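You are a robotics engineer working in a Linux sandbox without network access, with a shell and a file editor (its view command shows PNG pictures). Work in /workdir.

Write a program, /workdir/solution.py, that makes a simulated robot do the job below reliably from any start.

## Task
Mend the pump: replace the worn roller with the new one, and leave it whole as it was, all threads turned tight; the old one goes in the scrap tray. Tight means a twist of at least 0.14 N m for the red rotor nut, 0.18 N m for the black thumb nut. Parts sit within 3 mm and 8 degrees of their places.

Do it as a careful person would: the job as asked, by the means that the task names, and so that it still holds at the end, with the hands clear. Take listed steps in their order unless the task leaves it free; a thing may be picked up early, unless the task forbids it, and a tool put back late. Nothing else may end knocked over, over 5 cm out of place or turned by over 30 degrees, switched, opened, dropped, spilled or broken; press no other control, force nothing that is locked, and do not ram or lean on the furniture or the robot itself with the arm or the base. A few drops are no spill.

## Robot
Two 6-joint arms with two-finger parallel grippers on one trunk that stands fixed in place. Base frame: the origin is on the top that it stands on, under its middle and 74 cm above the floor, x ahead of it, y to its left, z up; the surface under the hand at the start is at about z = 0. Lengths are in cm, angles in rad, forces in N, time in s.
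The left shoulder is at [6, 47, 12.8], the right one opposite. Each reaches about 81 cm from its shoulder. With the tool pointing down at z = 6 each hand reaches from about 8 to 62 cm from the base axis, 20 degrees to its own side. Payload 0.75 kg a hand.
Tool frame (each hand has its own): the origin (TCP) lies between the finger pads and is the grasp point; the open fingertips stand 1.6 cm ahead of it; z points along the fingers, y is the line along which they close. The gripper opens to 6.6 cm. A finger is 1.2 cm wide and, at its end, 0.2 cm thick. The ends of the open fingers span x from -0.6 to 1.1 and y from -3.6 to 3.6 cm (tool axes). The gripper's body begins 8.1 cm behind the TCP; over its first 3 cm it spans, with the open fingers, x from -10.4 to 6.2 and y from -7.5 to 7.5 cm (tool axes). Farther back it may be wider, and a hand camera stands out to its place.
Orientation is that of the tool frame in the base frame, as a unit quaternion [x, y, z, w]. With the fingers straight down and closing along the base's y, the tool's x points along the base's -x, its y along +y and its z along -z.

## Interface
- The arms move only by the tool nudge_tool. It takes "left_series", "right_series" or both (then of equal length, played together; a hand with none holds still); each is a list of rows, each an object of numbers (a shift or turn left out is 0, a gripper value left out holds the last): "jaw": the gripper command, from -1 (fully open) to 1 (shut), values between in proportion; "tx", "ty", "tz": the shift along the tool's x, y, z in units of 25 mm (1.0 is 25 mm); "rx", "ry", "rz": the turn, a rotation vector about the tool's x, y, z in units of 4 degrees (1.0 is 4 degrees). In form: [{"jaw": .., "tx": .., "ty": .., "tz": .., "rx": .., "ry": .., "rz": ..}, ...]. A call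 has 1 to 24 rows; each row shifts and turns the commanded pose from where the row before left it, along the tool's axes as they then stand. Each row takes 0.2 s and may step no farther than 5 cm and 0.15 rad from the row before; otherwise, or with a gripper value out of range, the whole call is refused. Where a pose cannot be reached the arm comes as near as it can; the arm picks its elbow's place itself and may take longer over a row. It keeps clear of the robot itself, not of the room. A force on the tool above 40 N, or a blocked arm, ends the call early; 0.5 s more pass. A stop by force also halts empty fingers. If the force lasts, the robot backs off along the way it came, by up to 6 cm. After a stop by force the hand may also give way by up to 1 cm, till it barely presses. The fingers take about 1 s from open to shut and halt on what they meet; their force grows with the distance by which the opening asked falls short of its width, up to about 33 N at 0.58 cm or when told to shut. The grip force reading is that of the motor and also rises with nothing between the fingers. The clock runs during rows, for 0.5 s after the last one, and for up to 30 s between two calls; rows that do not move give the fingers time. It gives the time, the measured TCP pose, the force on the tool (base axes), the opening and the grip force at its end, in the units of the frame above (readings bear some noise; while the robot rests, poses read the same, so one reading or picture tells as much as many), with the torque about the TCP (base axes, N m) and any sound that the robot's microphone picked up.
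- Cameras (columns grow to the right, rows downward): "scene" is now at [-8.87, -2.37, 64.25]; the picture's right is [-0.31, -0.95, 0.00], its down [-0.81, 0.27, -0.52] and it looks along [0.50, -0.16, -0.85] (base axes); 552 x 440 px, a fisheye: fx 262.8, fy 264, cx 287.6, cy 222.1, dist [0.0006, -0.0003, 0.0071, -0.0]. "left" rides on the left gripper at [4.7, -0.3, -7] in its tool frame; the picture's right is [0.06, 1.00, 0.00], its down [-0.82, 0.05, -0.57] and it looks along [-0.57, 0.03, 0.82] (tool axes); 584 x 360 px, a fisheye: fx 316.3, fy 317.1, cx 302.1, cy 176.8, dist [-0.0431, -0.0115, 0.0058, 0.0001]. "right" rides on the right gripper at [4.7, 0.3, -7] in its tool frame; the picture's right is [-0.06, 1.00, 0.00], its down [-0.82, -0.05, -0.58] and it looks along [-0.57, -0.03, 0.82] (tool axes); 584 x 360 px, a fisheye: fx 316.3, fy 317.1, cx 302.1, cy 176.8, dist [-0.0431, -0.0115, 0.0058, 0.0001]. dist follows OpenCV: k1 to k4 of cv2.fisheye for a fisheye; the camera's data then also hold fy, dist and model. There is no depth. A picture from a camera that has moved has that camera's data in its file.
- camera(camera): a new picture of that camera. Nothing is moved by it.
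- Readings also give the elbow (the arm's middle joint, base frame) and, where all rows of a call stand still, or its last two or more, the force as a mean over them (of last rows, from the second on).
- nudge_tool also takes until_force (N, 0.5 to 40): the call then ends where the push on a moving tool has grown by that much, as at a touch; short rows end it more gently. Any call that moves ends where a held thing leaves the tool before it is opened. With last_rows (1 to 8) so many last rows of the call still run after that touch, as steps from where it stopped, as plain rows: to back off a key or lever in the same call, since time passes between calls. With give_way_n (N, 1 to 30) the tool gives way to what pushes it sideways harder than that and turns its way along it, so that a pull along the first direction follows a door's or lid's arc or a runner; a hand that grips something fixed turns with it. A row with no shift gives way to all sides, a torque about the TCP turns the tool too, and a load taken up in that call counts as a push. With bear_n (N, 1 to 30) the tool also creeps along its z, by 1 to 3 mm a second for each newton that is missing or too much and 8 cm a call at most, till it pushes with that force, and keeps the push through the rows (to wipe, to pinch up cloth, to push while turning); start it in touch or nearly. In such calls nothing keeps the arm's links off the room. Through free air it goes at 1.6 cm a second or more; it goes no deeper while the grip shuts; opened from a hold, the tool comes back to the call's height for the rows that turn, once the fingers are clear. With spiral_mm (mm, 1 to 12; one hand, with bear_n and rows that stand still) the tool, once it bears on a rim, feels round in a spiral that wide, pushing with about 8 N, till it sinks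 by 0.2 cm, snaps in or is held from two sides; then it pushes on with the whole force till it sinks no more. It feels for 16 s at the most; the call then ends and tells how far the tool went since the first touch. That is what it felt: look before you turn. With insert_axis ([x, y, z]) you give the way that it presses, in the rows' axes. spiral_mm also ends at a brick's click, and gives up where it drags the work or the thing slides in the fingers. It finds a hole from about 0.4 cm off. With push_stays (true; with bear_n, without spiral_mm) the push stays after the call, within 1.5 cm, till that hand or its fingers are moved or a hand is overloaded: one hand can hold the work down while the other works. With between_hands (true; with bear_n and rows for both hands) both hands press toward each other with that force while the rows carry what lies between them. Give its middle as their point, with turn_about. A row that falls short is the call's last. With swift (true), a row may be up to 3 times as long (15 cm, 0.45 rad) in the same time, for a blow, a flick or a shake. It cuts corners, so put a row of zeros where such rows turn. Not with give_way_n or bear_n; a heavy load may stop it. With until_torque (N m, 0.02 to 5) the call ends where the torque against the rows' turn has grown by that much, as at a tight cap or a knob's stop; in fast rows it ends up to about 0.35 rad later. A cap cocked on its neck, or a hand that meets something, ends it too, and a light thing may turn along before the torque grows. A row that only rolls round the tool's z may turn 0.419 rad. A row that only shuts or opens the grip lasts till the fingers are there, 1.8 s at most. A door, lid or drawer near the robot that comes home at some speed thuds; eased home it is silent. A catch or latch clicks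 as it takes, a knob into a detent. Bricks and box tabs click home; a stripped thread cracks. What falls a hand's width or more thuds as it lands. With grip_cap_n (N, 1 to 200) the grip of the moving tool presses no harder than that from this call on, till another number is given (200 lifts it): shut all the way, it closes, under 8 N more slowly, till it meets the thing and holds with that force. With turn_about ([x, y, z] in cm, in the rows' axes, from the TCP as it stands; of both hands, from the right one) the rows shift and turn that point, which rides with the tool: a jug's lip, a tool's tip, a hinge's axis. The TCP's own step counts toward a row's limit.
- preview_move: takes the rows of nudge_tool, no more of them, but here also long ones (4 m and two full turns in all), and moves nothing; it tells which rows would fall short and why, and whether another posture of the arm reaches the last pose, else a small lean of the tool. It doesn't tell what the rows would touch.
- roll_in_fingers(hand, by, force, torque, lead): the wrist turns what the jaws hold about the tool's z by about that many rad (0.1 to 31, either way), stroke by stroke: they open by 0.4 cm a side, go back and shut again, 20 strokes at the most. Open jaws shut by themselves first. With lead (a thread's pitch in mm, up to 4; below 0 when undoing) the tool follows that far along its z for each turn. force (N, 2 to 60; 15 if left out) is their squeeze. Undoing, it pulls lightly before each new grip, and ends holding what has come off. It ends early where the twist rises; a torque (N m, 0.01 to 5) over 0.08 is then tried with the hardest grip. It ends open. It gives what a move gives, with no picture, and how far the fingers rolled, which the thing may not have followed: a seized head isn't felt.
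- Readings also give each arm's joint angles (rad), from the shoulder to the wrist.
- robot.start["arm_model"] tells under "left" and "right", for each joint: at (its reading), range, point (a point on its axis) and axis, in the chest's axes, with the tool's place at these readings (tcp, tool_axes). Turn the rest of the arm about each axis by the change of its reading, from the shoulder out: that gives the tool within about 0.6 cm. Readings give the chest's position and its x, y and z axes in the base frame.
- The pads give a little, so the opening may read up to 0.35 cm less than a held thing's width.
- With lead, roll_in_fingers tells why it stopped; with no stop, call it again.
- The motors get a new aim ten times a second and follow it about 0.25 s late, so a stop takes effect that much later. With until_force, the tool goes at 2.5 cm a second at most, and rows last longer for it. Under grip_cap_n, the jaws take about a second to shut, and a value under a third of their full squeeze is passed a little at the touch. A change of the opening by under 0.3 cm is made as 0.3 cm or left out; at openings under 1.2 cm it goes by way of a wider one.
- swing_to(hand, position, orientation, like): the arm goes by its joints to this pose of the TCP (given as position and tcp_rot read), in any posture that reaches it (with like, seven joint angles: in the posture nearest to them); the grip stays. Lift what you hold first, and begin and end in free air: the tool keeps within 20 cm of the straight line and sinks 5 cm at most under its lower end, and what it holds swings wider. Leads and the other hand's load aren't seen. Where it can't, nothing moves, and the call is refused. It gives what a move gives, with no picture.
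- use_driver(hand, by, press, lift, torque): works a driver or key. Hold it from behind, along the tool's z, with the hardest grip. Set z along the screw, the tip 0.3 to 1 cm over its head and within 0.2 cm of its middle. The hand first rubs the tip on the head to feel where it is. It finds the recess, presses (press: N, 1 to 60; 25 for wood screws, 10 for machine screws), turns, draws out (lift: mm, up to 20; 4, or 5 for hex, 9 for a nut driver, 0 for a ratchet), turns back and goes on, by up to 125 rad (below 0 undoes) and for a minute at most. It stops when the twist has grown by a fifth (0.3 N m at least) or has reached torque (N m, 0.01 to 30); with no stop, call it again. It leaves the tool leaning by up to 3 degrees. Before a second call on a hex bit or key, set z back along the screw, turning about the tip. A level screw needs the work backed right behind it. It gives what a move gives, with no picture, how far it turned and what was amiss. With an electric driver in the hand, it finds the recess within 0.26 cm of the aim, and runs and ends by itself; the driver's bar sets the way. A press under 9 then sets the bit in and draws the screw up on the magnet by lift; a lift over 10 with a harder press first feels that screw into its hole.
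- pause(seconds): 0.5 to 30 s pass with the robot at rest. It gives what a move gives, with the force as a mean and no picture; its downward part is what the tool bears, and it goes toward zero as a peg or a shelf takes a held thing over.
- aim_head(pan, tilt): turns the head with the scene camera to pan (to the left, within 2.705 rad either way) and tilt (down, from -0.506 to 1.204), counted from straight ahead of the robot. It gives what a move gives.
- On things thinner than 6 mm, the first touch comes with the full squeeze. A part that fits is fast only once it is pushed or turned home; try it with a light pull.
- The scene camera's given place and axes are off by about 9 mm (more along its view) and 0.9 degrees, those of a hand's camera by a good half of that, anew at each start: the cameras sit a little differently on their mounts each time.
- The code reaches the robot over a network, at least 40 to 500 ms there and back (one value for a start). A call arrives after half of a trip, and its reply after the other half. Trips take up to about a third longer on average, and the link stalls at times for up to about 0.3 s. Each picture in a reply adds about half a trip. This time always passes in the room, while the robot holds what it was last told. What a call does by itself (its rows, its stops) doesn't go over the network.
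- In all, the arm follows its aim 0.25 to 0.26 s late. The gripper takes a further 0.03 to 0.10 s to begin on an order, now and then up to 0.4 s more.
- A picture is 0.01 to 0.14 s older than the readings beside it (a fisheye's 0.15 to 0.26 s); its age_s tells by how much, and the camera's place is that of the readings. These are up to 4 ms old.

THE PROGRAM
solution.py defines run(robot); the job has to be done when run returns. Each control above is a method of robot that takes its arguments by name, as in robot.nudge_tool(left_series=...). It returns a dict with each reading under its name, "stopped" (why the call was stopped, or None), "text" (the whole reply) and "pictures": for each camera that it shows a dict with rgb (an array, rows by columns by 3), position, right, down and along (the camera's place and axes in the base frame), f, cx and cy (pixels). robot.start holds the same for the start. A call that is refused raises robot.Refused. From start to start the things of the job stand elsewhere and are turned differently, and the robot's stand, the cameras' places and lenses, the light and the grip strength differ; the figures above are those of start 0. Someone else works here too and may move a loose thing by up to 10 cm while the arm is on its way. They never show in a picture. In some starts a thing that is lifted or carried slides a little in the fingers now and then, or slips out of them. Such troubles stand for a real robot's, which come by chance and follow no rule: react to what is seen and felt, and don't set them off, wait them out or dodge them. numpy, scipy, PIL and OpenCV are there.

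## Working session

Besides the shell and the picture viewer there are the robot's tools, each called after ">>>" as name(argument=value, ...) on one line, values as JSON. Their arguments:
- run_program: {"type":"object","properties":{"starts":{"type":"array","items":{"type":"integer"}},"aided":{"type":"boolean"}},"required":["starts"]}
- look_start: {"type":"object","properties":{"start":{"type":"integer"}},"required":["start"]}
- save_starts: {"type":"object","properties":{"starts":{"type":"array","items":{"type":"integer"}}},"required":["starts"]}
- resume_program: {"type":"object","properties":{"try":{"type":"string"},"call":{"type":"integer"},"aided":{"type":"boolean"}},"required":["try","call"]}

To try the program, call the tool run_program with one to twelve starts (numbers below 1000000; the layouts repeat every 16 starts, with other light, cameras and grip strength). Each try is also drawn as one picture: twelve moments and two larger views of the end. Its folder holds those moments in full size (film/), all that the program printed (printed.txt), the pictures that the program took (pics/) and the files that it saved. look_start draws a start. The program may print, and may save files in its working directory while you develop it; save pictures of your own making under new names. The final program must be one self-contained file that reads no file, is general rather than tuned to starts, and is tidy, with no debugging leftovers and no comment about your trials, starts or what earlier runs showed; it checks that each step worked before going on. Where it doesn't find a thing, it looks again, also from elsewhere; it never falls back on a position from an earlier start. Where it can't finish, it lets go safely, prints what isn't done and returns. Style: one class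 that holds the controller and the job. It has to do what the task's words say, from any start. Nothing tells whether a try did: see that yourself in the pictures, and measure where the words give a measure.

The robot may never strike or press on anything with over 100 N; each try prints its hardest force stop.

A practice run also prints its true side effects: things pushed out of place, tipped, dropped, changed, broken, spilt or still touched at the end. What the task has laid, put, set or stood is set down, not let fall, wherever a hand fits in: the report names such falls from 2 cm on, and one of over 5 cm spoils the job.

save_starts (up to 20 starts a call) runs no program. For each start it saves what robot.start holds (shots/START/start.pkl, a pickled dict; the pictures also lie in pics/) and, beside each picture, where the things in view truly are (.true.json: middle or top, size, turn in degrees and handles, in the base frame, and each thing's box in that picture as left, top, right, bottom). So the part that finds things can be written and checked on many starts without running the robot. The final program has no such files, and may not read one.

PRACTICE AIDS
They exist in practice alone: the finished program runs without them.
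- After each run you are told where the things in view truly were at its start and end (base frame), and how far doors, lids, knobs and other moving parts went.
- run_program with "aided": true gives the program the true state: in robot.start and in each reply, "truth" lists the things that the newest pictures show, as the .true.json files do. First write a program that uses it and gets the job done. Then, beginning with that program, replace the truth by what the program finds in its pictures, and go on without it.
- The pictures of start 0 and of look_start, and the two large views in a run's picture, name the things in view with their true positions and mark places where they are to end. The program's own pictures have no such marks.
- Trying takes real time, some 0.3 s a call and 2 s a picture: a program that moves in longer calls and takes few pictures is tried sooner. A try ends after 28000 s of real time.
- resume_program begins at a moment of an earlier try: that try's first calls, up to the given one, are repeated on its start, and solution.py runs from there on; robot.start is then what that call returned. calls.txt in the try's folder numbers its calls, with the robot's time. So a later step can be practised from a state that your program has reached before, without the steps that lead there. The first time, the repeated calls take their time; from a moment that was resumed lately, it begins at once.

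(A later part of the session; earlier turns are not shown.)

```bash
cd /workdir; cat src/d_ctrl.py
```

```text
# ---------------------------------------------------------------- the controller and the job

FULL_OPENING = 6.6
ROLL_LIMIT = 2.95
TRAVEL_HEIGHT = 17.5
HEAD_AIMS = ((0.0, 1.0), (-0.5, 1.1), (0.5, 1.1))
LEANS = np.radians([0, 15, -15, 28, -28])
TRIES = 5
# Errors that are learnt: the pump's x, y and yaw, then for each arm six joint offsets, two sags and
# the camera's mount.
ARM_SPREAD = np.r_[0.03, 0.02, 0.02, 0.07, 0.05, 0.04, 0.004, 0.004, [0.5] * 3, [0.008] * 3]
LOCAL_SPREAD = scatter(0.04, 0.04, 0.04, 0.002, 0.002, 0.002)
# By how much a joint's command leads it while it moves down or up, with the hand 40 cm out.
LEADS = np.array([[-4, -38, -16, -4, -7, -5], [4, -2, 3, 4, 7, 5]]) / 1000
# Nearer to its shoulder than this, the hand makes the upper arm lean back, where a wall may be.
LEAST_STRETCH = 30.0


def jaw_for(opening):
    return float(np.clip(1 - 2 * opening / FULL_OPENING, -1, 1))


class PumpMender:
    """Drives the arms and does the job. A step that goes wrong raises a RuntimeError and is tried anew."""

    def __init__(self, robot):
        self.robot = robot
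        self.reading = robot.start
        self.parts = make_parts()
        self.leaflet = pose([7, 0, 0])
        self.tray = None
        self.rotor = np.eye(4)
        self.worn_pin = None
        self.setbacks = 0
        self.free = np.zeros(GRID.shape[:2], bool)
        self.errors = np.r_[30.0, 0.0, 0.0, np.zeros(2 * len(ARM_SPREAD))]
        self.scene_fix = inv(self.pump_pose())
        self.spread = np.diag(np.r_[1.5, 1.5, 0.03, ARM_SPREAD, ARM_SPREAD] ** 2)
        self.arms = {}
        for index, hand in enumerate(HANDS):
            self.arms[hand] = SimpleNamespace(
                chain=make_chain(robot.start["arm_model"][hand], robot.start["chest position"]),
                slot=3 + index * len(ARM_SPREAD) + np.arange(len(ARM_SPREAD)),
                mount=inv(self.read_pose(hand)) @ make_view(robot.start["pictures"][hand]).given,
                command=None, leads=LEADS.copy(), local=np.eye(4), holds=None, grasp=None, unsure=False,
                mounted=False, resting=False)

    # ------------------------------------------------------------ readings and their errors

    def call(self, control, **arguments):
        self.reading = getattr(self.robot, control)(**arguments)
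        return self.reading

    def read_pose(self, hand):
        return pose(self.reading[hand + "_position"], Rotation.from_quat(self.reading[hand + "_tcp_rot"]).as_matrix())

    def angles(self, hand):
        return np.array(self.reading[hand + "_joint angles"])[JOINTS]

    def opening(self, hand):
        return self.reading[hand + "_gripper_width"]

    def pump_pose(self, errors=None):
        errors = self.errors if errors is None else errors
        return pose([errors[0], errors[1], 0], UP * errors[2])

    def joint_errors(self, hand, angles, errors):
        own = errors[self.arms[hand].slot]
        levers = -forward(self.arms[hand].chain, angles)[1][2, 1:3]
        return own[:6] + np.r_[0, own[6:8] * (levers - [45, 33]) / 10, 0, 0, 0]

    def modelled(self, hand, read, errors):
        """Where the tool is by the learnt errors, when it is read at this pose."""
        chain, angles = self.arms[hand].chain, self.angles(hand)
        true = forward(chain, angles + self.joint_errors(hand, angles, errors))[0]
        return inv(self.pump_pose(errors)) @ true @ inv(forward(chain, angles)[0]) @ read

    def tool(self, hand):
        return self.modelled(hand, self.read_pose(hand), self.errors) @ self.arms[hand].local

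    def mount(self, hand, errors=None):
        errors = self.errors if errors is None else errors
        return self.arms[hand].mount @ twist(errors[self.arms[hand].slot[8:]])

    def angles_for(self, hand, goal, near=None, least_bend=0.24):
        """The joint readings at which the tool truly has this pose, and by how much they miss it."""
        arm = self.arms[hand]
        near = self.angles(hand) if near is None else near
        goal = self.pump_pose() @ goal @ inv(arm.local)
        true, miss = inverse(arm.chain, goal, near + self.errors[arm.slot[:6]], least_bend)
        return true - self.joint_errors(hand, true, self.errors), miss

    def aim(self, hand):
        """The joint angles that are commanded."""
        arm = self.arms[hand]
        return inverse(arm.chain, arm.command, self.angles(hand), 0.1)[0]

    # ------------------------------------------------------------ moving

    def leads(self, hand, angles):
        """The band of leads within which the joints stick; the shoulder's grows with its load."""
        arm = self.arms[hand]
        return arm.leads * [1, -forward(arm.chain, angles)[1][2, 1] / 40, 1, 1, 1, 1]

    def rows(self, start, poses, jaw=None):
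        rows = []
        for goal in poses:
            step = untwist(inv(start) @ goal) / np.repeat([2.5, np.radians(4)], 3)
            rows.append(dict(zip(("tx", "ty", "tz", "rx", "ry", "rz"), map(float, step))))
            if jaw is not None:
                rows[-1]["jaw"] = jaw_for(jaw)
            start = goal
        return rows

    def send(self, hand, poses, jaw=None, **options):
        """Commands these poses (as read, base frame) one after the other."""
        arm = self.arms[hand]
        steps, start = [], arm.command
        for goal in poses:
            way = gap(start, goal)
            count = int(max(np.linalg.norm(way[:3]) / 4.5, np.linalg.norm(way[3:]) / 0.145)) + 1
            steps += [moved(start, way * (index + 1) / count) for index in range(count)]
            start = goal
        rows = self.rows(arm.command, steps, jaw)
        arm.command = start
        for first in range(0, len(rows), 24):
            reply = self.call("nudge_tool", **{hand + "_series": rows[first:first + 24]}, **options)
            if reply["stopped"] or "out of reach" in reply["text"]:
                arm.command = None
                break
        if arm.holds and self.opening(hand) < 0.7 * self.parts[arm.holds].width:
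            self.lose(hand)
        if reply["stopped"]:
            raise RuntimeError(f"the {hand} arm was stopped: {reply['stopped']}")
        return arm.command is not None

    def resume_command(self, hand):
        """Commands the pose at which the arm stays as it is."""
        arm = self.arms[hand]
        angles, _ = inverse(arm.chain, self.read_pose(hand), self.angles(hand))
        angles = angles + self.leads(hand, angles).mean(0)
        angles[2] = max(angles[2], 0.3)
        command = forward(arm.chain, angles)[0]
        self.call("swing_to", hand=hand, position=command[:3, 3].tolist(),
                  orientation=Rotation.from_matrix(command[:3, :3]).as_quat().tolist(),
                  like=np.insert(angles, 2, 0.0).tolist())
        arm.command = command

    def move(self, hand, *goals, jaw=None, pace=3.0, **options):
        """Goes through these poses on straight lines, with the joints' friction made up for."""
        arm = self.arms[hand]
        if arm.command is None:
            self.resume_command(hand)
        start, arm.resting = self.tool(hand), False
        angles = self.angles_for(hand, start)[0]
        lead = self.aim(hand) - angles
        poses, run = [], np.zeros(6)
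        for goal in goals:
            roll = wrapped(self.angles_for(hand, goal, angles)[0][5])
            spin = (np.clip(roll, -ROLL_LIMIT, ROLL_LIMIT) - angles[5]) * arm.chain.sense
            goal = rolled(goal, (np.clip(roll, -ROLL_LIMIT, ROLL_LIMIT) - roll) * arm.chain.sense)
            way = gap(start, rolled(goal, -spin))
            count = int(max(np.linalg.norm(way[:3]) / pace, (np.linalg.norm(way[3:]) + abs(spin)) / 0.14)) + 1
            for part in np.arange(1, count + 1) / count:
                wanted = self.angles_for(hand, rolled(moved(start, way * part), spin * part), angles)[0]
                step, angles = wanted - angles, wanted
                run = np.where(run * step > 0, run + step, step)
                low, high = self.leads(hand, angles)
                if np.linalg.norm(way[:3]) < 1.2:
                    low, high = np.minimum(low, lead), np.maximum(high, lead)
                lead = np.clip(lead + 6 * step, low, high)
                poses.append(forward(arm.chain, angles + lead)[0])
            start = goal
        if not self.send(hand, poses + poses[-1:], jaw, **options):
            return False
        lead = angles + lead - inverse(arm.chain, self.read_pose(hand), self.angles(hand))[0]
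        for joint in np.flatnonzero((np.abs(run) > 0.04) & (angles[2] > 0.7)):
            side = int(run[joint] > 0)
            change = np.clip(lead[joint] - self.leads(hand, angles)[side, joint], -0.006, 0.006)
            arm.leads[side, joint] += 0.3 * change
        return True

    def trim(self, hand, goal, point=(0, 0, 0), within=0.05, tries=5):
        """Brings a point of the tool over its goal with the wrist alone, which sticks the least."""
        arm = self.arms[hand]
        for attempt in range(tries):
            error = gap(self.tool(hand) @ pose(point), goal @ pose(point))
            self.note("   trim", hand, np.round(10 * error[:3], 1), np.round(np.degrees(error[3:]), 1), np.round(1000 * (self.aim(hand) - self.angles(hand)), 1))  # DEV
            if np.linalg.norm(error[:2]) < within * (1 + 0.25 * attempt):
                return True
            if arm.command is None or np.linalg.norm(error[:2]) > 0.4:
                self.move(hand, goal)
                continue
            angles, aim = self.angles(hand), self.aim(hand)
            tool, jacobian = forward(arm.chain, angles)
            levers = jacobian[:3, 3:5] + np.cross(jacobian[3:, 3:5].T, tool[:3, :3] @ point).T
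            steps = np.linalg.solve(levers[:2], (self.pump_pose()[:3, :3] @ error[:3])[:2])
            for joint, step in zip((3, 4), steps):
                if abs(step) > 0.001:
                    edge = angles[joint] + 0.8 * arm.leads[int(step > 0), joint]
                    aim[joint] = step + (max if step > 0 else min)(aim[joint], edge)
            self.send(hand, [forward(arm.chain, aim)[0]] * 2)
        return False

    def ease(self, hand):
        """Takes the load off an arm that presses on something."""
        arm = self.arms[hand]
        if arm.command is None:
            self.resume_command(hand)
        else:
            angles = self.angles(hand)
            self.send(hand, [forward(arm.chain, angles + self.leads(hand, angles).mean(0))[0]])

    def roll(self, hand):
        """The wrist's angle, clockwise from above."""
        return self.angles(hand)[5] * self.arms[hand].chain.sense

    def twirl(self, hand, roll, opening, place=None, rate=0.41, **options):
        """Sets the fingers, then turns the wrist alone to this angle.

        The other joints creep meanwhile; given a place, they are made to creep toward it.
        """
        arm = self.arms[hand]
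        if arm.command is None:
            self.resume_command(hand)
        angles, aim = self.angles(hand), self.aim(hand)
        if place is not None:
            wanted = self.angles_for(hand, pointing_down(place, yaw_of(self.tool(hand))))[0]
            low, high = self.leads(hand, angles)
            aim[:5] = (angles + np.clip((low + high) / 2 + 3 * (wanted - angles), low, high))[:5]
        start, angle = forward(arm.chain, aim)[0], roll - aim[5] * arm.chain.sense
        count = int(abs(angle) / rate) + 1
        rows = self.rows(arm.command, [start]) * (place is not None) + [{"jaw": jaw_for(opening)}]
        rows += [{"rz": float(angle / count / np.radians(4))}] * count
        reply = self.call("nudge_tool", **{hand + "_series": rows}, **options)
        arm.command = None if reply["stopped"] or "out of reach" in reply["text"] else rolled(start, angle)
        return reply

    def set_jaw(self, hand, opening, **options):
        self.call("nudge_tool", **{hand + "_series": [{"jaw": jaw_for(opening)}]}, **options)
        return self.opening(hand)

    # ------------------------------------------------------------ looking

    def picture(self, hand):
        """A picture from a hand, with the camera's and the tool's pose and the fingers masked."""
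        arm = self.arms[hand]
        view = make_view(self.robot.camera(camera=hand)["pictures"][hand])
        view.hand, view.read = hand, view.given @ inv(arm.mount)
        view.opening = self.opening(hand)
        self.place_view(view)
        self.keep(view)  # DEV
        return view

    def place_view(self, view):
        view.tool = self.modelled(view.hand, view.read, self.errors) @ self.arms[view.hand].local
        view.camera = view.tool @ self.mount(view.hand)
        from_tool, view.hidden = inv(self.mount(view.hand)), 0 * view.hidden
        for side in (-1, 1):
            wedge = np.vstack([FINGER_TIP, FINGER_INNER_EDGE, FINGER_OUTER_EDGE, [-3.0, 0.8, -6.0], [2.0, 0.5, -6.0]])
            root = [[x, y, z] for x, z in ((2.1, -2.7), (3.0, -4.0), (0, -6.0)) for y in (0.4, 4.5)]
            hide(view, apply(from_tool, on_finger(wedge, side, view.opening)))
            hide(view, apply(from_tool, on_finger(root, side, view.opening)))

    def learn(self, predict, hand, view, edges_from, floor, span=0, least=(40, 0.55), shifts=()):
        """Fits an outline whose pose in the camera's frame follows from the errors, and updates these."""
        expected = predict(self.errors)
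        jacobian = np.zeros((6, len(self.errors)))
        for index in np.r_[0:3, self.arms[hand].slot]:
            nearby = predict(self.errors + 1e-5 * np.eye(len(self.errors))[index])
            jacobian[:, index] = untwist(inv(expected) @ nearby) / 1e-5
        spread = jacobian @ self.spread @ jacobian.T + floor
        starts = [expected]
        if span:
            before, after = slide(view, edges_from(inv(expected)[:3, 3]), expected, span)
            starts = [pose(turn=np.cross(before, after)) @ expected, pose(10 * (after - before)) @ expected]
            starts += [shifted(expected, shift) for shift in shifts]
        reaches = (12, 8, 5, 3, 2) if span else (5, 3, 2)
        best = max((fit(view, edges_from, expected, spread, start, reaches) for start in starts), key=lambda f: f.count)
        step, known = untwist(inv(expected) @ best.placed), np.linalg.inv(spread)
        self.note("   learn", hand, best.count, round(best.share, 2), "maha", round(step @ known @ step, 1), view=view, fit=best)  # DEV
        if best.count < least[0] or best.share < least[1] or step @ known @ step > 80:
            return None
        gain = self.spread @ jacobian.T @ known
        self.errors = self.errors + gain @ step
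        self.spread = self.spread - gain @ (spread - best.spread) @ gain.T
        return best.placed

    def learn_mount(self, view):
        """Finds how the camera sits on the hand from the fingers' outline."""
        bare = SimpleNamespace(**{**vars(view), "hidden": 0 * view.hidden})
        placed = self.learn(lambda errors: inv(self.mount(view.hand, errors)), view.hand, bare,
                            lambda eye: finger_outline(view.opening), scatter(0.01, 0.01, 0.01, 0.001, 0.001, 0.001),
                            span=40, least=(88, 0.88), shifts=0.5 * (np.array(list(np.ndindex(3, 3, 3))) - 1))
        self.place_view(view)
        return placed is not None

    def pump_solids(self):
        """The pump as it now is; the parts on it have some play, and count for less."""
        return FRAME + [solid for part in self.parts.values() if part.state == "fitted" and "roller" not in part.name
                        for solid in set_at(part.solids, part.place[:3, 3], 0.6)]

    def past_load(self, view):
        """The picture with what its hand holds masked."""
        arm = self.arms[view.hand]
        return without(view, self.parts[arm.holds].solids, view.tool @ arm.grasp) if arm.holds else view

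    def sight_pump(self, view, span=0):
        """Corrects the arm's pose by the pump's outline in its picture."""
        hand, arm, solids = view.hand, self.arms[view.hand], self.pump_solids()
        carry = view.tool[:3, :3]
        lever = np.block([[carry, np.cross(view.tool[:3, 3], carry.T).T], [np.zeros((3, 3)), carry]])
        placed = self.learn(lambda errors: inv(self.modelled(hand, view.read, errors) @ self.mount(hand, errors)),
                            hand, self.past_load(view), lambda eye: outline(solids, eye), lever @ LOCAL_SPREAD @ lever.T, span)
        if placed is None:
            return False
        arm.local = inv(self.modelled(hand, view.read, self.errors)) @ inv(placed) @ inv(self.mount(hand))
        self.note("   local", np.round(10 * gap(view.tool, inv(placed) @ inv(self.mount(hand)))[:3], 1), np.round(10 * arm.local[:3, 3], 1), np.round(np.degrees(rotvec(arm.local[:3, :3])), 2))  # DEV
        self.place_view(view)
        return True

    def sight_rotor(self, view, bare=None, search=False):
        """Measures how the rotor is turned."""
        starts = [rolled(self.rotor, angle) for angle in np.radians(np.arange(-45, 45, 6) if search else [-10, -5, 5, 10])]
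        found = match(self.past_load(view), rotor_solids(bare), self.rotor, scatter(0.03, 0.03, 0.03, 0.001, 0.001, 0.1),
                      starts=starts)
        self.note("   rotor", round(np.degrees(heading(found.place)), 1), found.count, round(found.share, 2), view=view, fit=found)  # DEV
        if found.count < 40 or found.share < 0.62:
            return False
        self.rotor = pose(turn=UP * heading(found.place))
        return True

    def sight_part(self, view, part, guess, spread, span=8, starts=()):
        """The part's pose if it is seen near the guess."""
        found = match(view, part.solids, guess, spread, span, starts)
        self.note("   part", part.name, np.round(found.place[:3, 3], 2), "tilt", round(np.degrees(tilt(found.place)), 1), found.count, round(found.share, 2), view=view, fit=found)  # DEV
        if found.count < 20 or found.share < 0.66:
            return None
        return rolled(found.place, hole_yaw(view, found.place)) if part.name == "disc" else found.place

    def check_load(self, view):
        """Measures how the held part sits in the fingers, and gives its pose."""
        arm = self.arms[view.hand]
        part, spread = self.parts[arm.holds], scatter(0.3, 0.3, 0.3, 0.1, 0.1, 0.03)
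        place = self.sight_part(view, part, view.tool @ arm.grasp, spread)
        if place is None:
            slid = [view.tool @ pose([x, 0, 1.3 + z], [0, pivot, 0]) @ pose([0, 0, -1.3]) @ arm.grasp
                    for x in (-0.5, 0, 0.5) for z in (-0.5, 0, 0.5) for pivot in (-0.5, -0.2, 0, 0.2, 0.5)]
            place = self.sight_part(view, part, view.tool @ arm.grasp, 9 * spread, 12, slid)
        if place is None:
            arm.unsure = True
            raise RuntimeError(f"the {part.name} doesn't sit in the fingers as it should")
        arm.grasp, arm.unsure = inv(view.tool) @ place, False
        self.note("   grasp", np.round(10 * arm.grasp[:3, 3], 1), np.round(np.degrees(arm.grasp[:2, 2]), 1))  # DEV
        return place

    def lose(self, hand):
        arm = self.arms[hand]
        part, arm.holds = self.parts[arm.holds], None
        part.state, part.place = "lost", self.tool(hand) @ arm.grasp
        raise RuntimeError(f"the {part.name} slipped out of the fingers")

    def scene_view(self):
        view = make_view(self.robot.camera(camera="scene")["pictures"]["scene"])
        view.camera = self.scene_fix @ view.given
        ball = 6.0 * unit(np.array(list(np.ndindex(3, 3, 3))) - 1.0)
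        for hand, arm in self.arms.items():
            tool = self.tool(hand)
            joints = [*apply(inv(self.pump_pose()), [arm.chain.points[0], self.reading[hand + "_elbow"]]),
                      apply(tool, -19 * UP)]
            links = [np.vstack([start + ball, end + ball]) for start, end in zip(joints, joints[1:])]
            load = [apply(tool @ arm.grasp, corners(self.parts[arm.holds].solids))] if arm.holds else []
            for points in links + load + [apply(tool, 1.15 * gripper_points(FULL_OPENING))]:
                hide(view, apply(inv(view.camera), points))
        self.keep(view)  # DEV
        return view

    def bench_masks(self, view, height):
        """What a picture shows of the bench, without the pump, the robot and the leaflet."""
        masks = bench_map(without(view, self.pump_solids() + self.robot_solids()), height)
        before = apply(inv(self.leaflet), np.dstack([GRID, 0 * GRID[..., 0]]))
        before = (before[..., 0] < 0.3 * height) | grown(masks["bench"], 10) & (np.abs(before[..., 1]) > 15)
        return {name: mask & before for name, mask in masks.items()}

    def robot_solids(self):
        shift = inv(self.pump_pose())[:3, 3]
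        feet = [cylinder(11.0, 0.0, 12.0, at=(3, side * 47)) for side in (-1, 1)]
        return set_at([cylinder(5.5, 0.0, 7.0), cylinder(3.0, 7.0, 40.0)] + feet, shift)
```

```bash
cd /workdir; cat src/e_job.py
```

```text
    # ------------------------------------------------------------ choosing poses

    def shoulder(self, hand):
        return apply(inv(self.pump_pose()), self.arms[hand].chain.points[0])[:2]

    def stretch(self, hand, place):
        return np.linalg.norm(np.asarray(place)[:2] - self.shoulder(hand))

    def bearing(self, hand, place):
        """The yaw at which the wrist is in the middle of its range."""
        return np.arctan2(*(np.asarray(place)[:2] - self.shoulder(hand))[::-1])

    def nearer_hand(self, place):
        return min(HANDS, key=lambda hand: self.stretch(hand, place))

    def reaches(self, hand, goal):
        """Whether the arm can come down to this pose from the height of travel."""
        angles, miss = self.angles_for(hand, goal, least_bend=0.5)
        if miss > 0.05 or abs(wrapped(angles[5])) > ROLL_LIMIT:
            return False
        return self.angles_for(hand, raised(goal, TRAVEL_HEIGHT - goal[2, 3]), angles)[1] < 0.3

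    def clearance(self, goal, opening, but=None):
        """How near the gripper comes to other things on its way down to this pose."""
        points = apply(goal, gripper_points(opening))
        lowest = points[points[:, 2] > goal[2, 3] + 1.0, 2].min(), points[gripper_points(opening)[:, 2] < -5.5, 2].min()
        things = [(self.pump_solids() + self.robot_solids(), np.eye(4))]
        things += [(part.solids[:1], part.place) for part in self.parts.values()
                   if part.state == "loose" and part.place is not None and part is not but]
        if self.tray is not None and but is not self.parts["worn roller"]:
            things.append((TRAY, self.tray))
        gaps = [distance(solid, apply(inv(place), points)).min() for solids, place in things for solid in solids]
        board = apply(inv(self.leaflet), points)
        return min(*gaps, min(lowest), (0.87 * (0.55 * board[:, 2] - board[:, 0]) + np.maximum(np.abs(board[:, 1]) - 30, 0)).min())

    def choose(self, options, opening=None, but=None):
        """The cheapest of some (cost, hand, pose) that is in reach and, given an opening, clear."""
        rated = []
        for cost, hand, goal in options:
            if self.stretch(hand, goal[:3, 3]) > 70:
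                continue
            roll = wrapped(self.bearing(hand, goal[:3, 3]) - yaw_of(goal))
            cost += 0.1 * abs(roll - self.roll(hand)) + 0.1 * abs(roll)
            room = 9.0 if opening is None else self.clearance(goal, opening, but)
            if room > -0.2:
                rated.append((cost + 3 * max(1.5 - room, 0) ** 2, hand, goal))
        for _, hand, goal in sorted(rated, key=lambda option: option[0]):
            if self.reaches(hand, goal):
                return hand, goal
        return None, None

    def grasps(self, part, place, hand):
        """Ways to take an upright part from the bench; those that suit this hand's next step cost least."""
        return [((0 if other == hand else 6) + (6 + 4 * abs(lean) if lean else 0), other, grasp_at(part, place, yaw, lean))
                for other in HANDS for lean in (LEANS[:1] if part.period and self.stretch(other, place[:3, 3]) < 50 else LEANS)
                for yaw in part.yaws]

    def placings(self, hand, place, keep_yaw=False):
        """The tool's poses that bring what it holds to this place, turned in any way that looks the same."""
        arm = self.arms[hand]
        period = self.parts[arm.holds].period
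        yaws = np.arange(0, 2 * np.pi - 0.1, period) if period else ANY_YAW
        return [(5.0 * (keep_yaw and yaw != 0), hand, rolled(place, yaw) @ inv(arm.grasp)) for yaw in yaws]

    # ------------------------------------------------------------ getting about

    def travel(self, hand, goal, opening=None):
        """Goes up, across and down, once the other arm is out of the way."""
        self.rest(HANDS[hand == "left"])
        self.cross(hand, goal, opening)

    def cross(self, hand, goal, opening=None):
        now = self.tool(hand)
        if apart(now, goal) < 1.5 and np.linalg.norm(gap(now, goal)[3:]) < 0.25:
            poses = [raised(goal, now[2, 3] - goal[2, 3])] * bool(now[2, 3] > goal[2, 3] + 1)
        else:
            start, end = (raised(frame, max(TRAVEL_HEIGHT - frame[2, 3], 0)) for frame in (now, goal))
            middle = moved(start, gap(start, end) / 2)
            away = np.r_[middle[:2, 3] - self.shoulder(hand), 0]
            lacking = LEAST_STRETCH - np.linalg.norm(away)
            poses = [start] * bool(start[2, 3] > now[2, 3] + 0.3) + [shifted(middle, lacking * unit(away))] * bool(lacking > 2)
            poses += [end] * bool(end[2, 3] > goal[2, 3] + 0.3)
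        for _ in range(2):
            if self.move(hand, *poses, goal, jaw=opening, pace=3.5):
                return
            poses = poses[-1:] if apart(self.tool(hand), goal) > 1.5 else []

    def rest(self, hand):
        if not self.arms[hand].resting:
            place = apply(inv(self.pump_pose()), [33, 32 if hand == "left" else -32, 25])
            self.cross(hand, pointing_down(place))
            self.arms[hand].resting = True

    def look_from(self, hand, place, yaw):
        """A picture from over this place, or from as near to it as the arm comes."""
        away = np.asarray(place[:2]) - self.shoulder(hand)
        stretch = np.clip(np.linalg.norm(away), LEAST_STRETCH, 61.5 - 0.45 * place[2])
        place = np.r_[self.shoulder(hand) + stretch * unit(away), place[2]]
        self.travel(hand, pointing_down(place, yaw), None if self.arms[hand].holds else FULL_OPENING)
        return self.picture(hand)

    # ------------------------------------------------------------ finding things

    def find_pump(self):
        for hand in HANDS:
            self.rest(hand)
        for pan, down in HEAD_AIMS:
            self.call("aim_head", pan=pan, tilt=down)
            view = self.scene_view()
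            fits = [match(view, self.pump_solids(), pose(patch[:3, 3]), scatter(2, 2, 0.7, 0.012, 0.012, 0.03), 10)
                    for patch in patches(bench_map(view, 12.0), "amber", self.parts["guard"].area)]
            best = max(fits, key=lambda found: found.count, default=None)
            self.note("pump", best and (best.count, best.share, best.place[:3, 3]), view=view, fit=best)  # DEV
            if best and best.count > 80 and best.share > 0.5:
                self.errors[:2] = (inv(self.scene_fix) @ best.place)[:2, 3]
                view.camera = inv(best.placed)
                self.scene_fix = view.camera @ inv(view.given)
                foot = leaflet_foot(bench_map(without(view, self.pump_solids()), 0.0))
                self.leaflet = self.leaflet if foot is None else foot
                self.sight_tray(view)
                self.sight_bench(view)
                self.note("leaflet", foot is not None and (foot[0, 3], np.degrees(heading(foot))), "tray", self.tray is not None and self.tray[:2, 3])  # DEV
                return
        raise RuntimeError("the pump isn't to be seen")

    def calibrate(self, hand):
        """Learns an arm's errors from the fingers and from the pump, seen from several sides."""
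        side = 1 if hand == "left" else -1
        before = self.errors.copy(), self.spread.copy()
        lift, seen = self.setbacks * 1.0, 0
        for x, y, z, yaw in ((-8, 5, 21, 0.0), (-3, 4, 19, 0.0), (-5, 8, 18, -0.8), (-1, 9, 18, -1.4), (-3, 5, 19, 0.5)):
            view = self.look_from(hand, [x - lift, side * y, z + lift + 1.5 * (not seen)], side * yaw)
            if not self.arms[hand].mounted:
                self.arms[hand].mounted = self.learn_mount(view)
            seen += self.sight_pump(view, 16 if seen else 60)
        if seen < 4 or not self.arms[hand].mounted:
            (self.errors, self.spread), self.arms[hand].local, self.arms[hand].mounted = before, np.eye(4), False
            raise RuntimeError(f"the {hand} hand's camera doesn't make out the pump")

    def sight_tray(self, view):
        found = patches(self.bench_masks(view, 2.0), "yellow", 90.0)
        if found:
            self.tray = found[0] if self.tray is None else min(found, key=lambda patch: apart(patch, self.tray))
        return bool(found)

    def sight_bench(self, view):
        """Notes where the bench is bare."""
        masks = self.bench_masks(view, 0.0)
        self.free = np.where(masks["seen"], masks["bench"], self.free)

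    def survey(self):
        """Pictures of the bench from one place after another."""
        for hand in HANDS:
            self.rest(hand)
        yield self.scene_view()
        for x, y in ((5, 0), (4, -18), (4, 18), (-9, -12), (-9, 12), (-20, -18), (-20, 18), (-8, -30)):
            hand = self.nearer_hand([x, y])
            yield self.look_from(hand, [x, y + (4 if hand == "left" else -4), TRAVEL_HEIGHT + 0.5], 0.0)

    def patches_of(self, view, part, near):
        """Where a picture shows something like this part, nearest first."""
        others = [other.place for other in self.parts.values()
                  if other is not part and other.state == "loose" and other.place is not None]
        found = patches(self.bench_masks(view, 0.7 * part.height), part.colour, part.area)
        found = [patch for patch in found if all(apart(patch, other) > 1.5 for other in others)]
        turns = [wrapped(heading(patch) - heading(near), np.pi) * (part.name == "guard") for patch in found]
        found = [pose(patch[:3, 3], UP * (heading(near) + turn)) for patch, turn in zip(found, turns)]
        return sorted(found, key=lambda patch: apart(patch, near))

    def likely_places(self, part):
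        near, tried = np.eye(4) if part.place is None else part.place, []
        if part.state == "loose" and part.place is not None:
            yield part.place
        part.place = None
        for view in self.survey():
            for patch in self.patches_of(view, part, near)[:3]:
                if sum(apart(patch, other) < 2 for other in tried) < 2:
                    tried.append(patch)
                    yield patch

    def find(self, part, hand):
        """Brings a hand over a loose part, and measures where the part stands."""
        for guess in self.likely_places(part):
            taker, goal = self.choose(self.grasps(part, guess, hand), self.room_for(part), part)
            self.note(" guess", part.name, guess[:2, 3], taker)  # DEV
            if taker is None:
                continue
            self.travel(taker, raised(goal, 7), FULL_OPENING)
            view = self.picture(taker)
            for patch in self.patches_of(view, part, guess)[:2] + [guess]:
                starts = [patch @ pose([0, step, 0]) for step in (-3, -1.5, 1.5, 3)] * (part.name == "guard")
                place = self.sight_part(view, part, patch, scatter(1.5, 1.5, 0.3, 0.008, 0.008, 0.1), 14, starts)
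                if place is not None:
                    part.state, part.place = "loose", place
                    return
        raise RuntimeError(f"the {part.name} isn't to be found")

    def room_at(self, part, yaw):
        """For each place on the bench, how far the part would lie from other things."""
        free = self.free.copy()
        for other in self.parts.values():
            if other.state == "loose" and other.place is not None:
                free &= plan_distance(other.solids[0], apply(inv(other.place), np.dstack([GRID, 0 * self.free]))) > 0.5
        room = cv2.distanceTransform(free.astype(np.uint8), cv2.DIST_L2, 5) * CELL
        ends = np.ptp(part.solids[0].half) / CELL * np.array([-np.sin(yaw), np.cos(yaw)])
        return np.min([np.roll(room, np.round(side * ends).astype(int), (0, 1)) for side in (-1, 0, 1)], 0) - part.width / 2

    def free_place(self, hand, hands):
        """The tool's pose to set what it holds down on bare bench, within easy reach of these hands."""
        part = self.parts[self.arms[hand].holds]
        view = self.scene_view()
        self.sight_tray(view)
        self.sight_bench(view)
        spots, now, options = GRID[::4, ::4].reshape(-1, 2), self.tool(hand)[:2, 3], []
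        stretches = np.array([np.linalg.norm(spots - self.shoulder(other), axis=1) for other in {hand, *hands}])
        handy = (stretches.max(0) < 54) & (stretches.min(0) > LEAST_STRETCH) & (spots[:, 0] > 9 - self.errors[0])
        for yaw in np.radians([0, 45, 90, -45] if part.name == "guard" else [0]):
            room = self.room_at(part, yaw)[::4, ::4].ravel()
            costs = np.linalg.norm(spots - now, axis=1) + 6 * np.maximum(4.0 - room, 0) + np.maximum(spots[:, 0], 0)
            options += [(costs[index] + 3 * abs(yaw), *spots[index], yaw) for index in np.flatnonzero(handy & (room > 1.3))]
        for _, x, y, yaw in sorted(options)[::3][:60]:
            place = pose([x, y, 0], UP * yaw)
            goal = self.choose(self.placings(hand, place, bool(part.period)), self.room_for(part))[1]
            if goal is not None and self.clearance(goal, self.room_for(part)) > 1.0:
                return goal
        raise RuntimeError(f"there is no room for the {part.name}")

    # ------------------------------------------------------------ taking and putting down

    def room_for(self, part):
        """The opening with which the fingers pass round a part."""
        return min(part.width + 1.3, FULL_OPENING)

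    def holder(self, part):
        return next((hand for hand in HANDS if self.arms[hand].holds == part.name), None)

    def grip(self, hand, part):
        if abs(self.set_jaw(hand, 0, grip_cap_n=200) - part.width) > 0.4:
            self.set_jaw(hand, self.room_for(part))
            raise RuntimeError(f"the fingers missed the {part.name}")

    def take(self, hand, part):
        arm = self.arms[hand]
        arm.holds, arm.grasp, arm.unsure, part.state = part.name, inv(self.tool(hand)) @ part.place, False, "held"

    def let_go(self, hand, state, keep_shut=False):
        arm = self.arms[hand]
        part = self.parts[arm.holds]
        self.ease(hand)
        part.state, part.place, arm.holds = state, self.tool(hand) @ arm.grasp, None
        if not keep_shut:
            self.set_jaw(hand, min(part.width + 1.0, FULL_OPENING))

    def settle(self, hand, goal):
        """Makes up for what a move to this pose has missed, first in height and then sideways."""
        for _ in range(2):
            error = gap(self.tool(hand), goal)
            self.note("   close", np.round(10 * error[:3], 1), np.round(np.degrees(error[3:]), 1))  # DEV
            if -0.2 < error[2] < 0.3:
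                break
            self.move(hand, raised(goal, 0.5 * error[2]), pace=0.5)
        self.trim(hand, goal, within=0.12, tries=3)

    def pick_up(self, part, hand):
        """Takes a loose part from the bench, with this hand if it can, and tells which hand has it."""
        self.find(part, hand)
        hand, goal = self.choose(self.grasps(part, part.place, hand), self.room_for(part), part)
        if hand is None:
            raise RuntimeError(f"the fingers can't get at the {part.name}")
        yaw, lean = yaw_of(goal) - heading(part.place), np.arcsin(-goal[2, 0])
< truncated lines 272-299 >
...d))
        goal = place @ inv(arm.grasp)
        goal = raised(goal, max(place[2, 3] - apply(goal, gripper_points(self.opening(hand)))[:, 2].min(), 0))
        self.move(hand, raised(goal, 1.2), pace=1.5)
        for depth in (0.25, 0.6):
            self.move(hand, raised(goal, -depth), pace=0.4)
            self.note("   lowered", np.round(10 * gap(goal, self.tool(hand))[:3], 1), self.reading[hand + "_ft_force"])  # DEV
            if self.tool(hand)[2, 3] < goal[2, 3] + 0.15 or self.reading[hand + "_ft_force"][2] > 12:
                break
        self.let_go(hand, state)
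        self.move(hand, raised(self.tool(hand), 5), pace=1.5)

    def set_aside(self, part, *hands):
        """Puts a held part on the bench, where these hands can take it."""
        hand = self.holder(part)
        goal = self.free_place(hand, hands or [hand])
        self.travel(hand, raised(goal, 4))
        self.lower(hand, goal, "loose")
        part.place = pose([*part.place[:2, 3], 0], UP * heading(part.place))

    def fetch(self, part, hand):
        """Sees to it that this hand holds the part, straight and by its middle."""
        for _ in range(4):
            holder = self.holder(part) or self.pick_up(part, hand)
            arm = self.arms[holder]
            off = abs(arm.grasp[0, 3] - part.ahead)
            if holder == hand and not arm.unsure and tilt(arm.grasp) > np.pi - 0.1 and off < (0.3 if part.tight else 0.7):
                return
            self.set_aside(part, holder, hand) if holder != hand else self.set_aside(part)
        raise RuntimeError(f"the {hand} hand gets no good hold of the {part.name}")

    # ------------------------------------------------------------ work on the pump

    def hand_for(self, part):
        return self.nearer_hand(part.seat[:3, 3])

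    def yaws_at_pump(self, part):
        return np.array([0.0, np.pi]) if "roller" in part.name else part.yaws

    def reach_for(self, part, hand):
        """Puts the open fingers round a part that is on the pump."""
        options = [(abs(wrapped(yaw)) * 0.5, hand, grasp_at(part, part.seat, yaw)) for yaw in self.yaws_at_pump(part)]
        goal = self.choose(options)[1]
        if goal is None:
            raise RuntimeError(f"the {hand} arm can't reach the {part.name}")
        self.travel(hand, raised(goal, 4), self.room_for(part))
        view = self.picture(hand)
        self.sight_pump(view)
        place = self.sight_part(view, part, part.place, scatter(0.05, 0.05, 0.3, 0.01, 0.01, 0.01))
        part.place = part.place if place is None else place
        goal = grasp_at(part, raised(part.seat, part.place[2, 3] - part.seat[2, 3]), yaw_of(goal) - heading(part.seat))
        self.trim(hand, raised(goal, self.tool(hand)[2, 3] - goal[2, 3]), within=0.15, tries=3)
        self.move(hand, goal, pace=1.0)
        self.settle(hand, goal)

    def stroke(self, hand, part, way, **options):
        """Winds the open fingers back, grips the nut and turns it by nearly a whole turn."""
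        place = np.r_[part.seat[:2, 3], part.place[2, 3] + part.grip]
        if way * self.roll(hand) > 0.3 - ROLL_LIMIT:
            self.twirl(hand, -way * ROLL_LIMIT, part.width + 1.1, place)
        start = self.roll(hand)
        reply = self.twirl(hand, way * ROLL_LIMIT, 0, None if way > 0 else place, **options)
        if self.opening(hand) < part.width - 0.5:
            self.set_jaw(hand, self.room_for(part))
            raise RuntimeError(f"the fingers slipped off the {part.name}")
        height = part.place[2, 3] - part.seat[2, 3] - (self.roll(hand) - start) * PITCH / (2 * np.pi)
        part.place = raised(part.seat, np.clip(height, 0, THREAD))
        self.note("   stroke", round(height, 2), "off", np.round(10 * (self.tool(hand)[:3, 3] - place), 1))  # DEV
        return reply

    def take_off(self, part):
        """Takes a part off the pump, unscrewing it if it is a nut."""
        hand = self.hand_for(part)
        self.reach_for(part, hand)
        if part.tight:
            turns = (part.seat[2, 3] + THREAD - part.place[2, 3]) / PITCH
            for _ in range(int(np.clip(np.ceil((turns + 0.3) * np.pi / ROLL_LIMIT), 2, 7))):
                self.stroke(hand, part, -1, grip_cap_n=24)
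                if self.aided: truth(self, part.name[-9:])  # DEV
        self.grip(hand, part)
        self.take(hand, part)
        start, place = self.tool(hand), part.place
        self.move(hand, raised(start, 1.6), pace=0.5)
        if self.check_load(self.picture(hand))[2, 3] < place[2, 3] + 0.5:
            self.let_go(hand, "fitted")
            raise RuntimeError(f"the {part.name} hasn't come off")
        self.move(hand, raised(start, part.entry + 1.2), raised(start, TRAVEL_HEIGHT - start[2, 3]), pace=1.5)

    def seat_of(self, part):
        """Where a part comes to rest when it is put on: a nut on its thread's start."""
        if "roller" in part.name:
            return self.rotor @ rolled(np.eye(4), (self.worn_pin - 2) * np.pi / 2) @ pose([-PIN_CIRCLE, 0, 6.2])
        return self.rotor @ part.seat if part.name == "disc" else raised(part.seat, THREAD if part.tight else 0.0)

    def pose_to_fit(self, part, hand):
        grasp, seat = self.arms[hand].grasp, self.seat_of(part)
        if part.period:
            return self.choose(self.placings(hand, seat, True))[1]
        yaws = [self.bearing(hand, seat[:3, 3]) + ROLL_LIMIT - 0.2] if part.tight else heading(seat) + self.yaws_at_pump(part)
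        level = yaw_of(inv(grasp))
        return self.choose([(index, hand, pose(seat[:3, 3], UP * (yaw - level)) @ inv(grasp)) for index, yaw in enumerate(yaws)])[1]

    def check_rotor(self, hand, bare=None):
        """Measures how the rotor is turned, from where neither the fingers nor their load hide it."""
        for x in (3.0, 1.5, 4.5):
            view = self.look_from(hand, [x, 0, 16.5], 0.0)
            self.sight_pump(view)
            if self.sight_rotor(view, bare):
                return view
        raise RuntimeError("the rotor isn't to be made out")

    def put_on(self, part, hand):
        """Slips a held part over its pin or pins, and keeps hold of it."""
        arm = self.arms[hand]
        rest = part.entry - (THREAD if part.tight else 0.0)
        if part.name in ("disc", "new roller"):
            self.check_rotor(hand, self.worn_pin if part.name == "new roller" else None)
        for height in (rest + 3.0, rest + 0.7):
            goal = self.pose_to_fit(part, hand)
            if goal is None:
                arm.unsure = True
                raise RuntimeError(f"the {hand} arm can't fit the {part.name} as it holds it")
            self.travel(hand, raised(goal, height))
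            view = self.picture(hand)
            self.check_load(view)
            self.sight_pump(view)
        goal, hole = self.pose_to_fit(part, hand), arm.grasp[:3, 3]
        self.trim(hand, raised(goal, self.tool(hand)[2, 3] - goal[2, 3]), hole, within=0.04 if "roller" in part.name else 0.08, tries=6)
        for height in ([rest - 0.7] if "roller" in part.name else []) + [-0.4]:
            self.move(hand, raised(goal, height), pace=0.25 if height > 0 or rest < 1 else 0.4)
            place = self.check_load(self.picture(hand))
            seat = self.seat_of(part)
            self.note("   put", np.round(10 * (place - seat)[:3, 3], 1), "tilt", round(np.degrees(tilt(place)), 1), self.reading[hand + "_ft_force"])  # DEV
            if place[2, 3] - seat[2, 3] > (rest - 0.2 if height > 0 else 0.22) or apart(place, seat) > 0.25 or tilt(place) > 0.12:
                self.move(hand, raised(self.tool(hand), seat[2, 3] + rest + 1.5 - place[2, 3]), pace=1.0)
                raise RuntimeError(f"the {part.name} didn't go on")

    def is_seated(self, part, hand):
        """Draws the open hand up and looks whether a part sits in its place."""
        self.move(hand, raised(self.tool(hand), 4.0), pace=1.5)
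        view = self.picture(hand)
        seat = part.seat if part.tight else self.seat_of(part)
        place = self.sight_part(view, part, seat, scatter(0.15, 0.15, 0.3, 0.03, 0.03, 0.03))
        if place is not None:
            part.place = place
            self.note("   seated", np.round(10 * (place - seat)[:3, 3], 1))  # DEV
        return place is not None and np.linalg.norm((place - seat)[:3, 3]) < 0.25

    def turn_rotor_back(self, hand):
        """Turns the rotor, by the disc in the hand, to where it stood at first."""
        yaw = heading(self.rotor)
        if abs(yaw) > 0.035:
            self.move(hand, pose(turn=-UP * yaw) @ self.tool(hand), pace=0.3)
            self.rotor = np.eye(4)

    def nut_height(self, part, hand):
        """How far the nut between the fingers stands over its seat."""
        place = self.sight_part(self.picture(hand), part, part.place, scatter(0.1, 0.1, 0.2, 0.02, 0.02, 0.01))
        part.place = part.place if place is None else place
        return part.place[2, 3] - part.seat[2, 3]

    def tighten(self, part, hand):
        """Turns a seated nut on in small steps, and tells whether it took well over the twist that it needs."""
        place = part.seat[:3, 3] + UP * part.grip
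        self.twirl(hand, self.roll(hand) - np.clip(self.roll(hand) + 1.0, -1.0, 1.0), part.width + 1.1, place)
        self.settle(hand, pointing_down(place, yaw_of(self.tool(hand))))
        self.ease(hand)
        self.grip(hand, part)
        twists, roll = [0.0], self.roll(hand)
        while len(twists) < 14 and np.mean(twists[-2:]) < 2 * part.tight and apart(self.tool(hand), part.seat) < 0.4:
            roll += 0.16 if twists[-1] < part.tight else 0.08
            self.twirl(hand, min(roll, ROLL_LIMIT), 0)
            twists.append(-self.read_pose(hand)[:3, 2] @ self.reading[hand + "_torque"])
        self.note("   twists", np.round(twists, 2), "off", round(apart(self.tool(hand), part.seat), 2))  # DEV
        self.ease(hand)
        self.set_jaw(hand, part.width + 1.1)
        return np.mean(sorted(twists)[-2:]) > 1.6 * part.tight

    def screw_down(self, part, hand):
        """Runs a nut that rests on its thread down, and tightens it."""
        for _ in range(11):
            stopped = self.stroke(hand, part, 1, grip_cap_n=200, until_torque=0.12)["stopped"]
            if stopped or self.reading[hand + "_torque"][2] > 0.2 or part.place[2, 3] <= part.seat[2, 3]:
                if self.nut_height(part, hand) > 0.2:
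                    self.stroke(hand, part, -1) if stopped else None
                elif self.tighten(part, hand):
                    return
        raise RuntimeError(f"the {part.name} doesn't get tight")

    # ------------------------------------------------------------ the steps of the job

    def remove(self, part):
        if part.state == "fitted":
            self.take_off(part)
        if part.state == "held":
            self.set_aside(part)

    def find_worn_roller(self):
        hand = self.hand_for(self.parts["disc"])
        view = self.look_from(hand, [-1.0 + self.setbacks, 0, 15.5], 0.0)
        self.sight_pump(view)
        if not self.sight_rotor(view, search=True):
            raise RuntimeError("the rollers aren't to be made out")
        rings = np.array([[[*(pin + 0.62 * PINS[k] / PIN_CIRCLE), 8.4] for k in range(4)] for pin in PINS])
        rgb = np.median(sample(view.rgb, pixels_of(view, apply(self.rotor, rings))), axis=1)
        brown = (rgb[:, 0] - rgb[:, 2]) / (rgb.sum(1) + 30)
        self.note("   brown", brown)  # DEV
        if brown.max() < np.median(brown) + 0.08:
            raise RuntimeError("none of the rollers looks worn")
        self.worn_pin = int(np.argmax(brown))
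        worn = self.parts["worn roller"]
        worn.seat = worn.place = self.parts["new roller"].seat = self.seat_of(worn)

    def scrap(self, part):
        """Takes the worn roller off its pin and sets it down in the tray."""
        if part.state == "fitted":
            self.take_off(part)
        if not self.sight_tray(self.scene_view()) and self.setbacks and not any(map(self.sight_tray, self.survey())):
            raise RuntimeError("the scrap tray isn't to be seen")
        if self.tray is None:
            raise RuntimeError("the scrap tray isn't to be seen")
        hand = self.nearer_hand(self.tray[:3, 3])
        if self.holder(part) != hand or self.arms[hand].unsure:
            self.fetch(part, hand)
        for height in (12.0, 6.0):
            goal = self.choose(self.placings(hand, raised(self.tray, TRAY_FLOOR)), part.width + 1.0, part)[1]
            if goal is None:
                raise RuntimeError("the scrap tray is out of reach")
            self.travel(hand, raised(goal, height))
            if height > 10 and not self.sight_tray(self.past_load(self.picture(hand))):
                raise RuntimeError("the scrap tray is no longer where it was")
        self.lower(hand, goal, "scrapped")

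    def refit(self, part):
        """Puts a part on the pump, and screws it tight if it is a nut."""
        hand = self.hand_for(part)
        if part.state != "fitted":
            self.fetch(part, hand)
            self.put_on(part, hand)
            if part.name == "disc":
                self.turn_rotor_back(hand)
            self.let_go(hand, "fitted", keep_shut=bool(part.tight))
        elif part.tight:
            self.reach_for(part, hand)
        if part.tight:
            self.screw_down(part, hand)
        if not self.is_seated(part, hand):
            part.state = part.state if part.tight else "lost"
            raise RuntimeError(f"the {part.name} doesn't sit in its place")

    def steps(self):
        parts = list(self.parts.values())
        *covers, worn, new = parts
        steps = [("find the pump", self.find_pump)]
        steps += [(f"calibrate the {hand} arm", self.calibrate, hand) for hand in HANDS[::-1]]
        steps += [(f"take off the {part.name}", self.remove, part) for part in covers]
        steps += [("find the worn roller", self.find_worn_roller), ("scrap the worn roller", self.scrap, worn)]
        return steps + [(f"fit the {part.name}", self.refit, part) for part in [new, *covers[::-1]]]

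    def attempt(self, title, step, *arguments):
        for self.setbacks in range(TRIES):
            try:
                self.tag = title; self.note("==", title, self.setbacks, "t", self.reading["time"])  # DEV
                step(*arguments)
                return True
            except (RuntimeError, self.robot.Refused) as trouble:
                print(f"{title}: {trouble}")
                self.note("!!", trouble)  # DEV
        return False

    def mend(self):
        steps = self.steps()
        while steps and self.attempt(*steps[0]):
            steps.pop(0)
            self.step_done(len(steps))  # DEV
        for hand in HANDS:
            self.attempt(f"clear the {hand} hand", self.rest, hand)
        print("Not done: " + "; ".join(step[0] for step in steps) if steps else "The pump is mended.")
```

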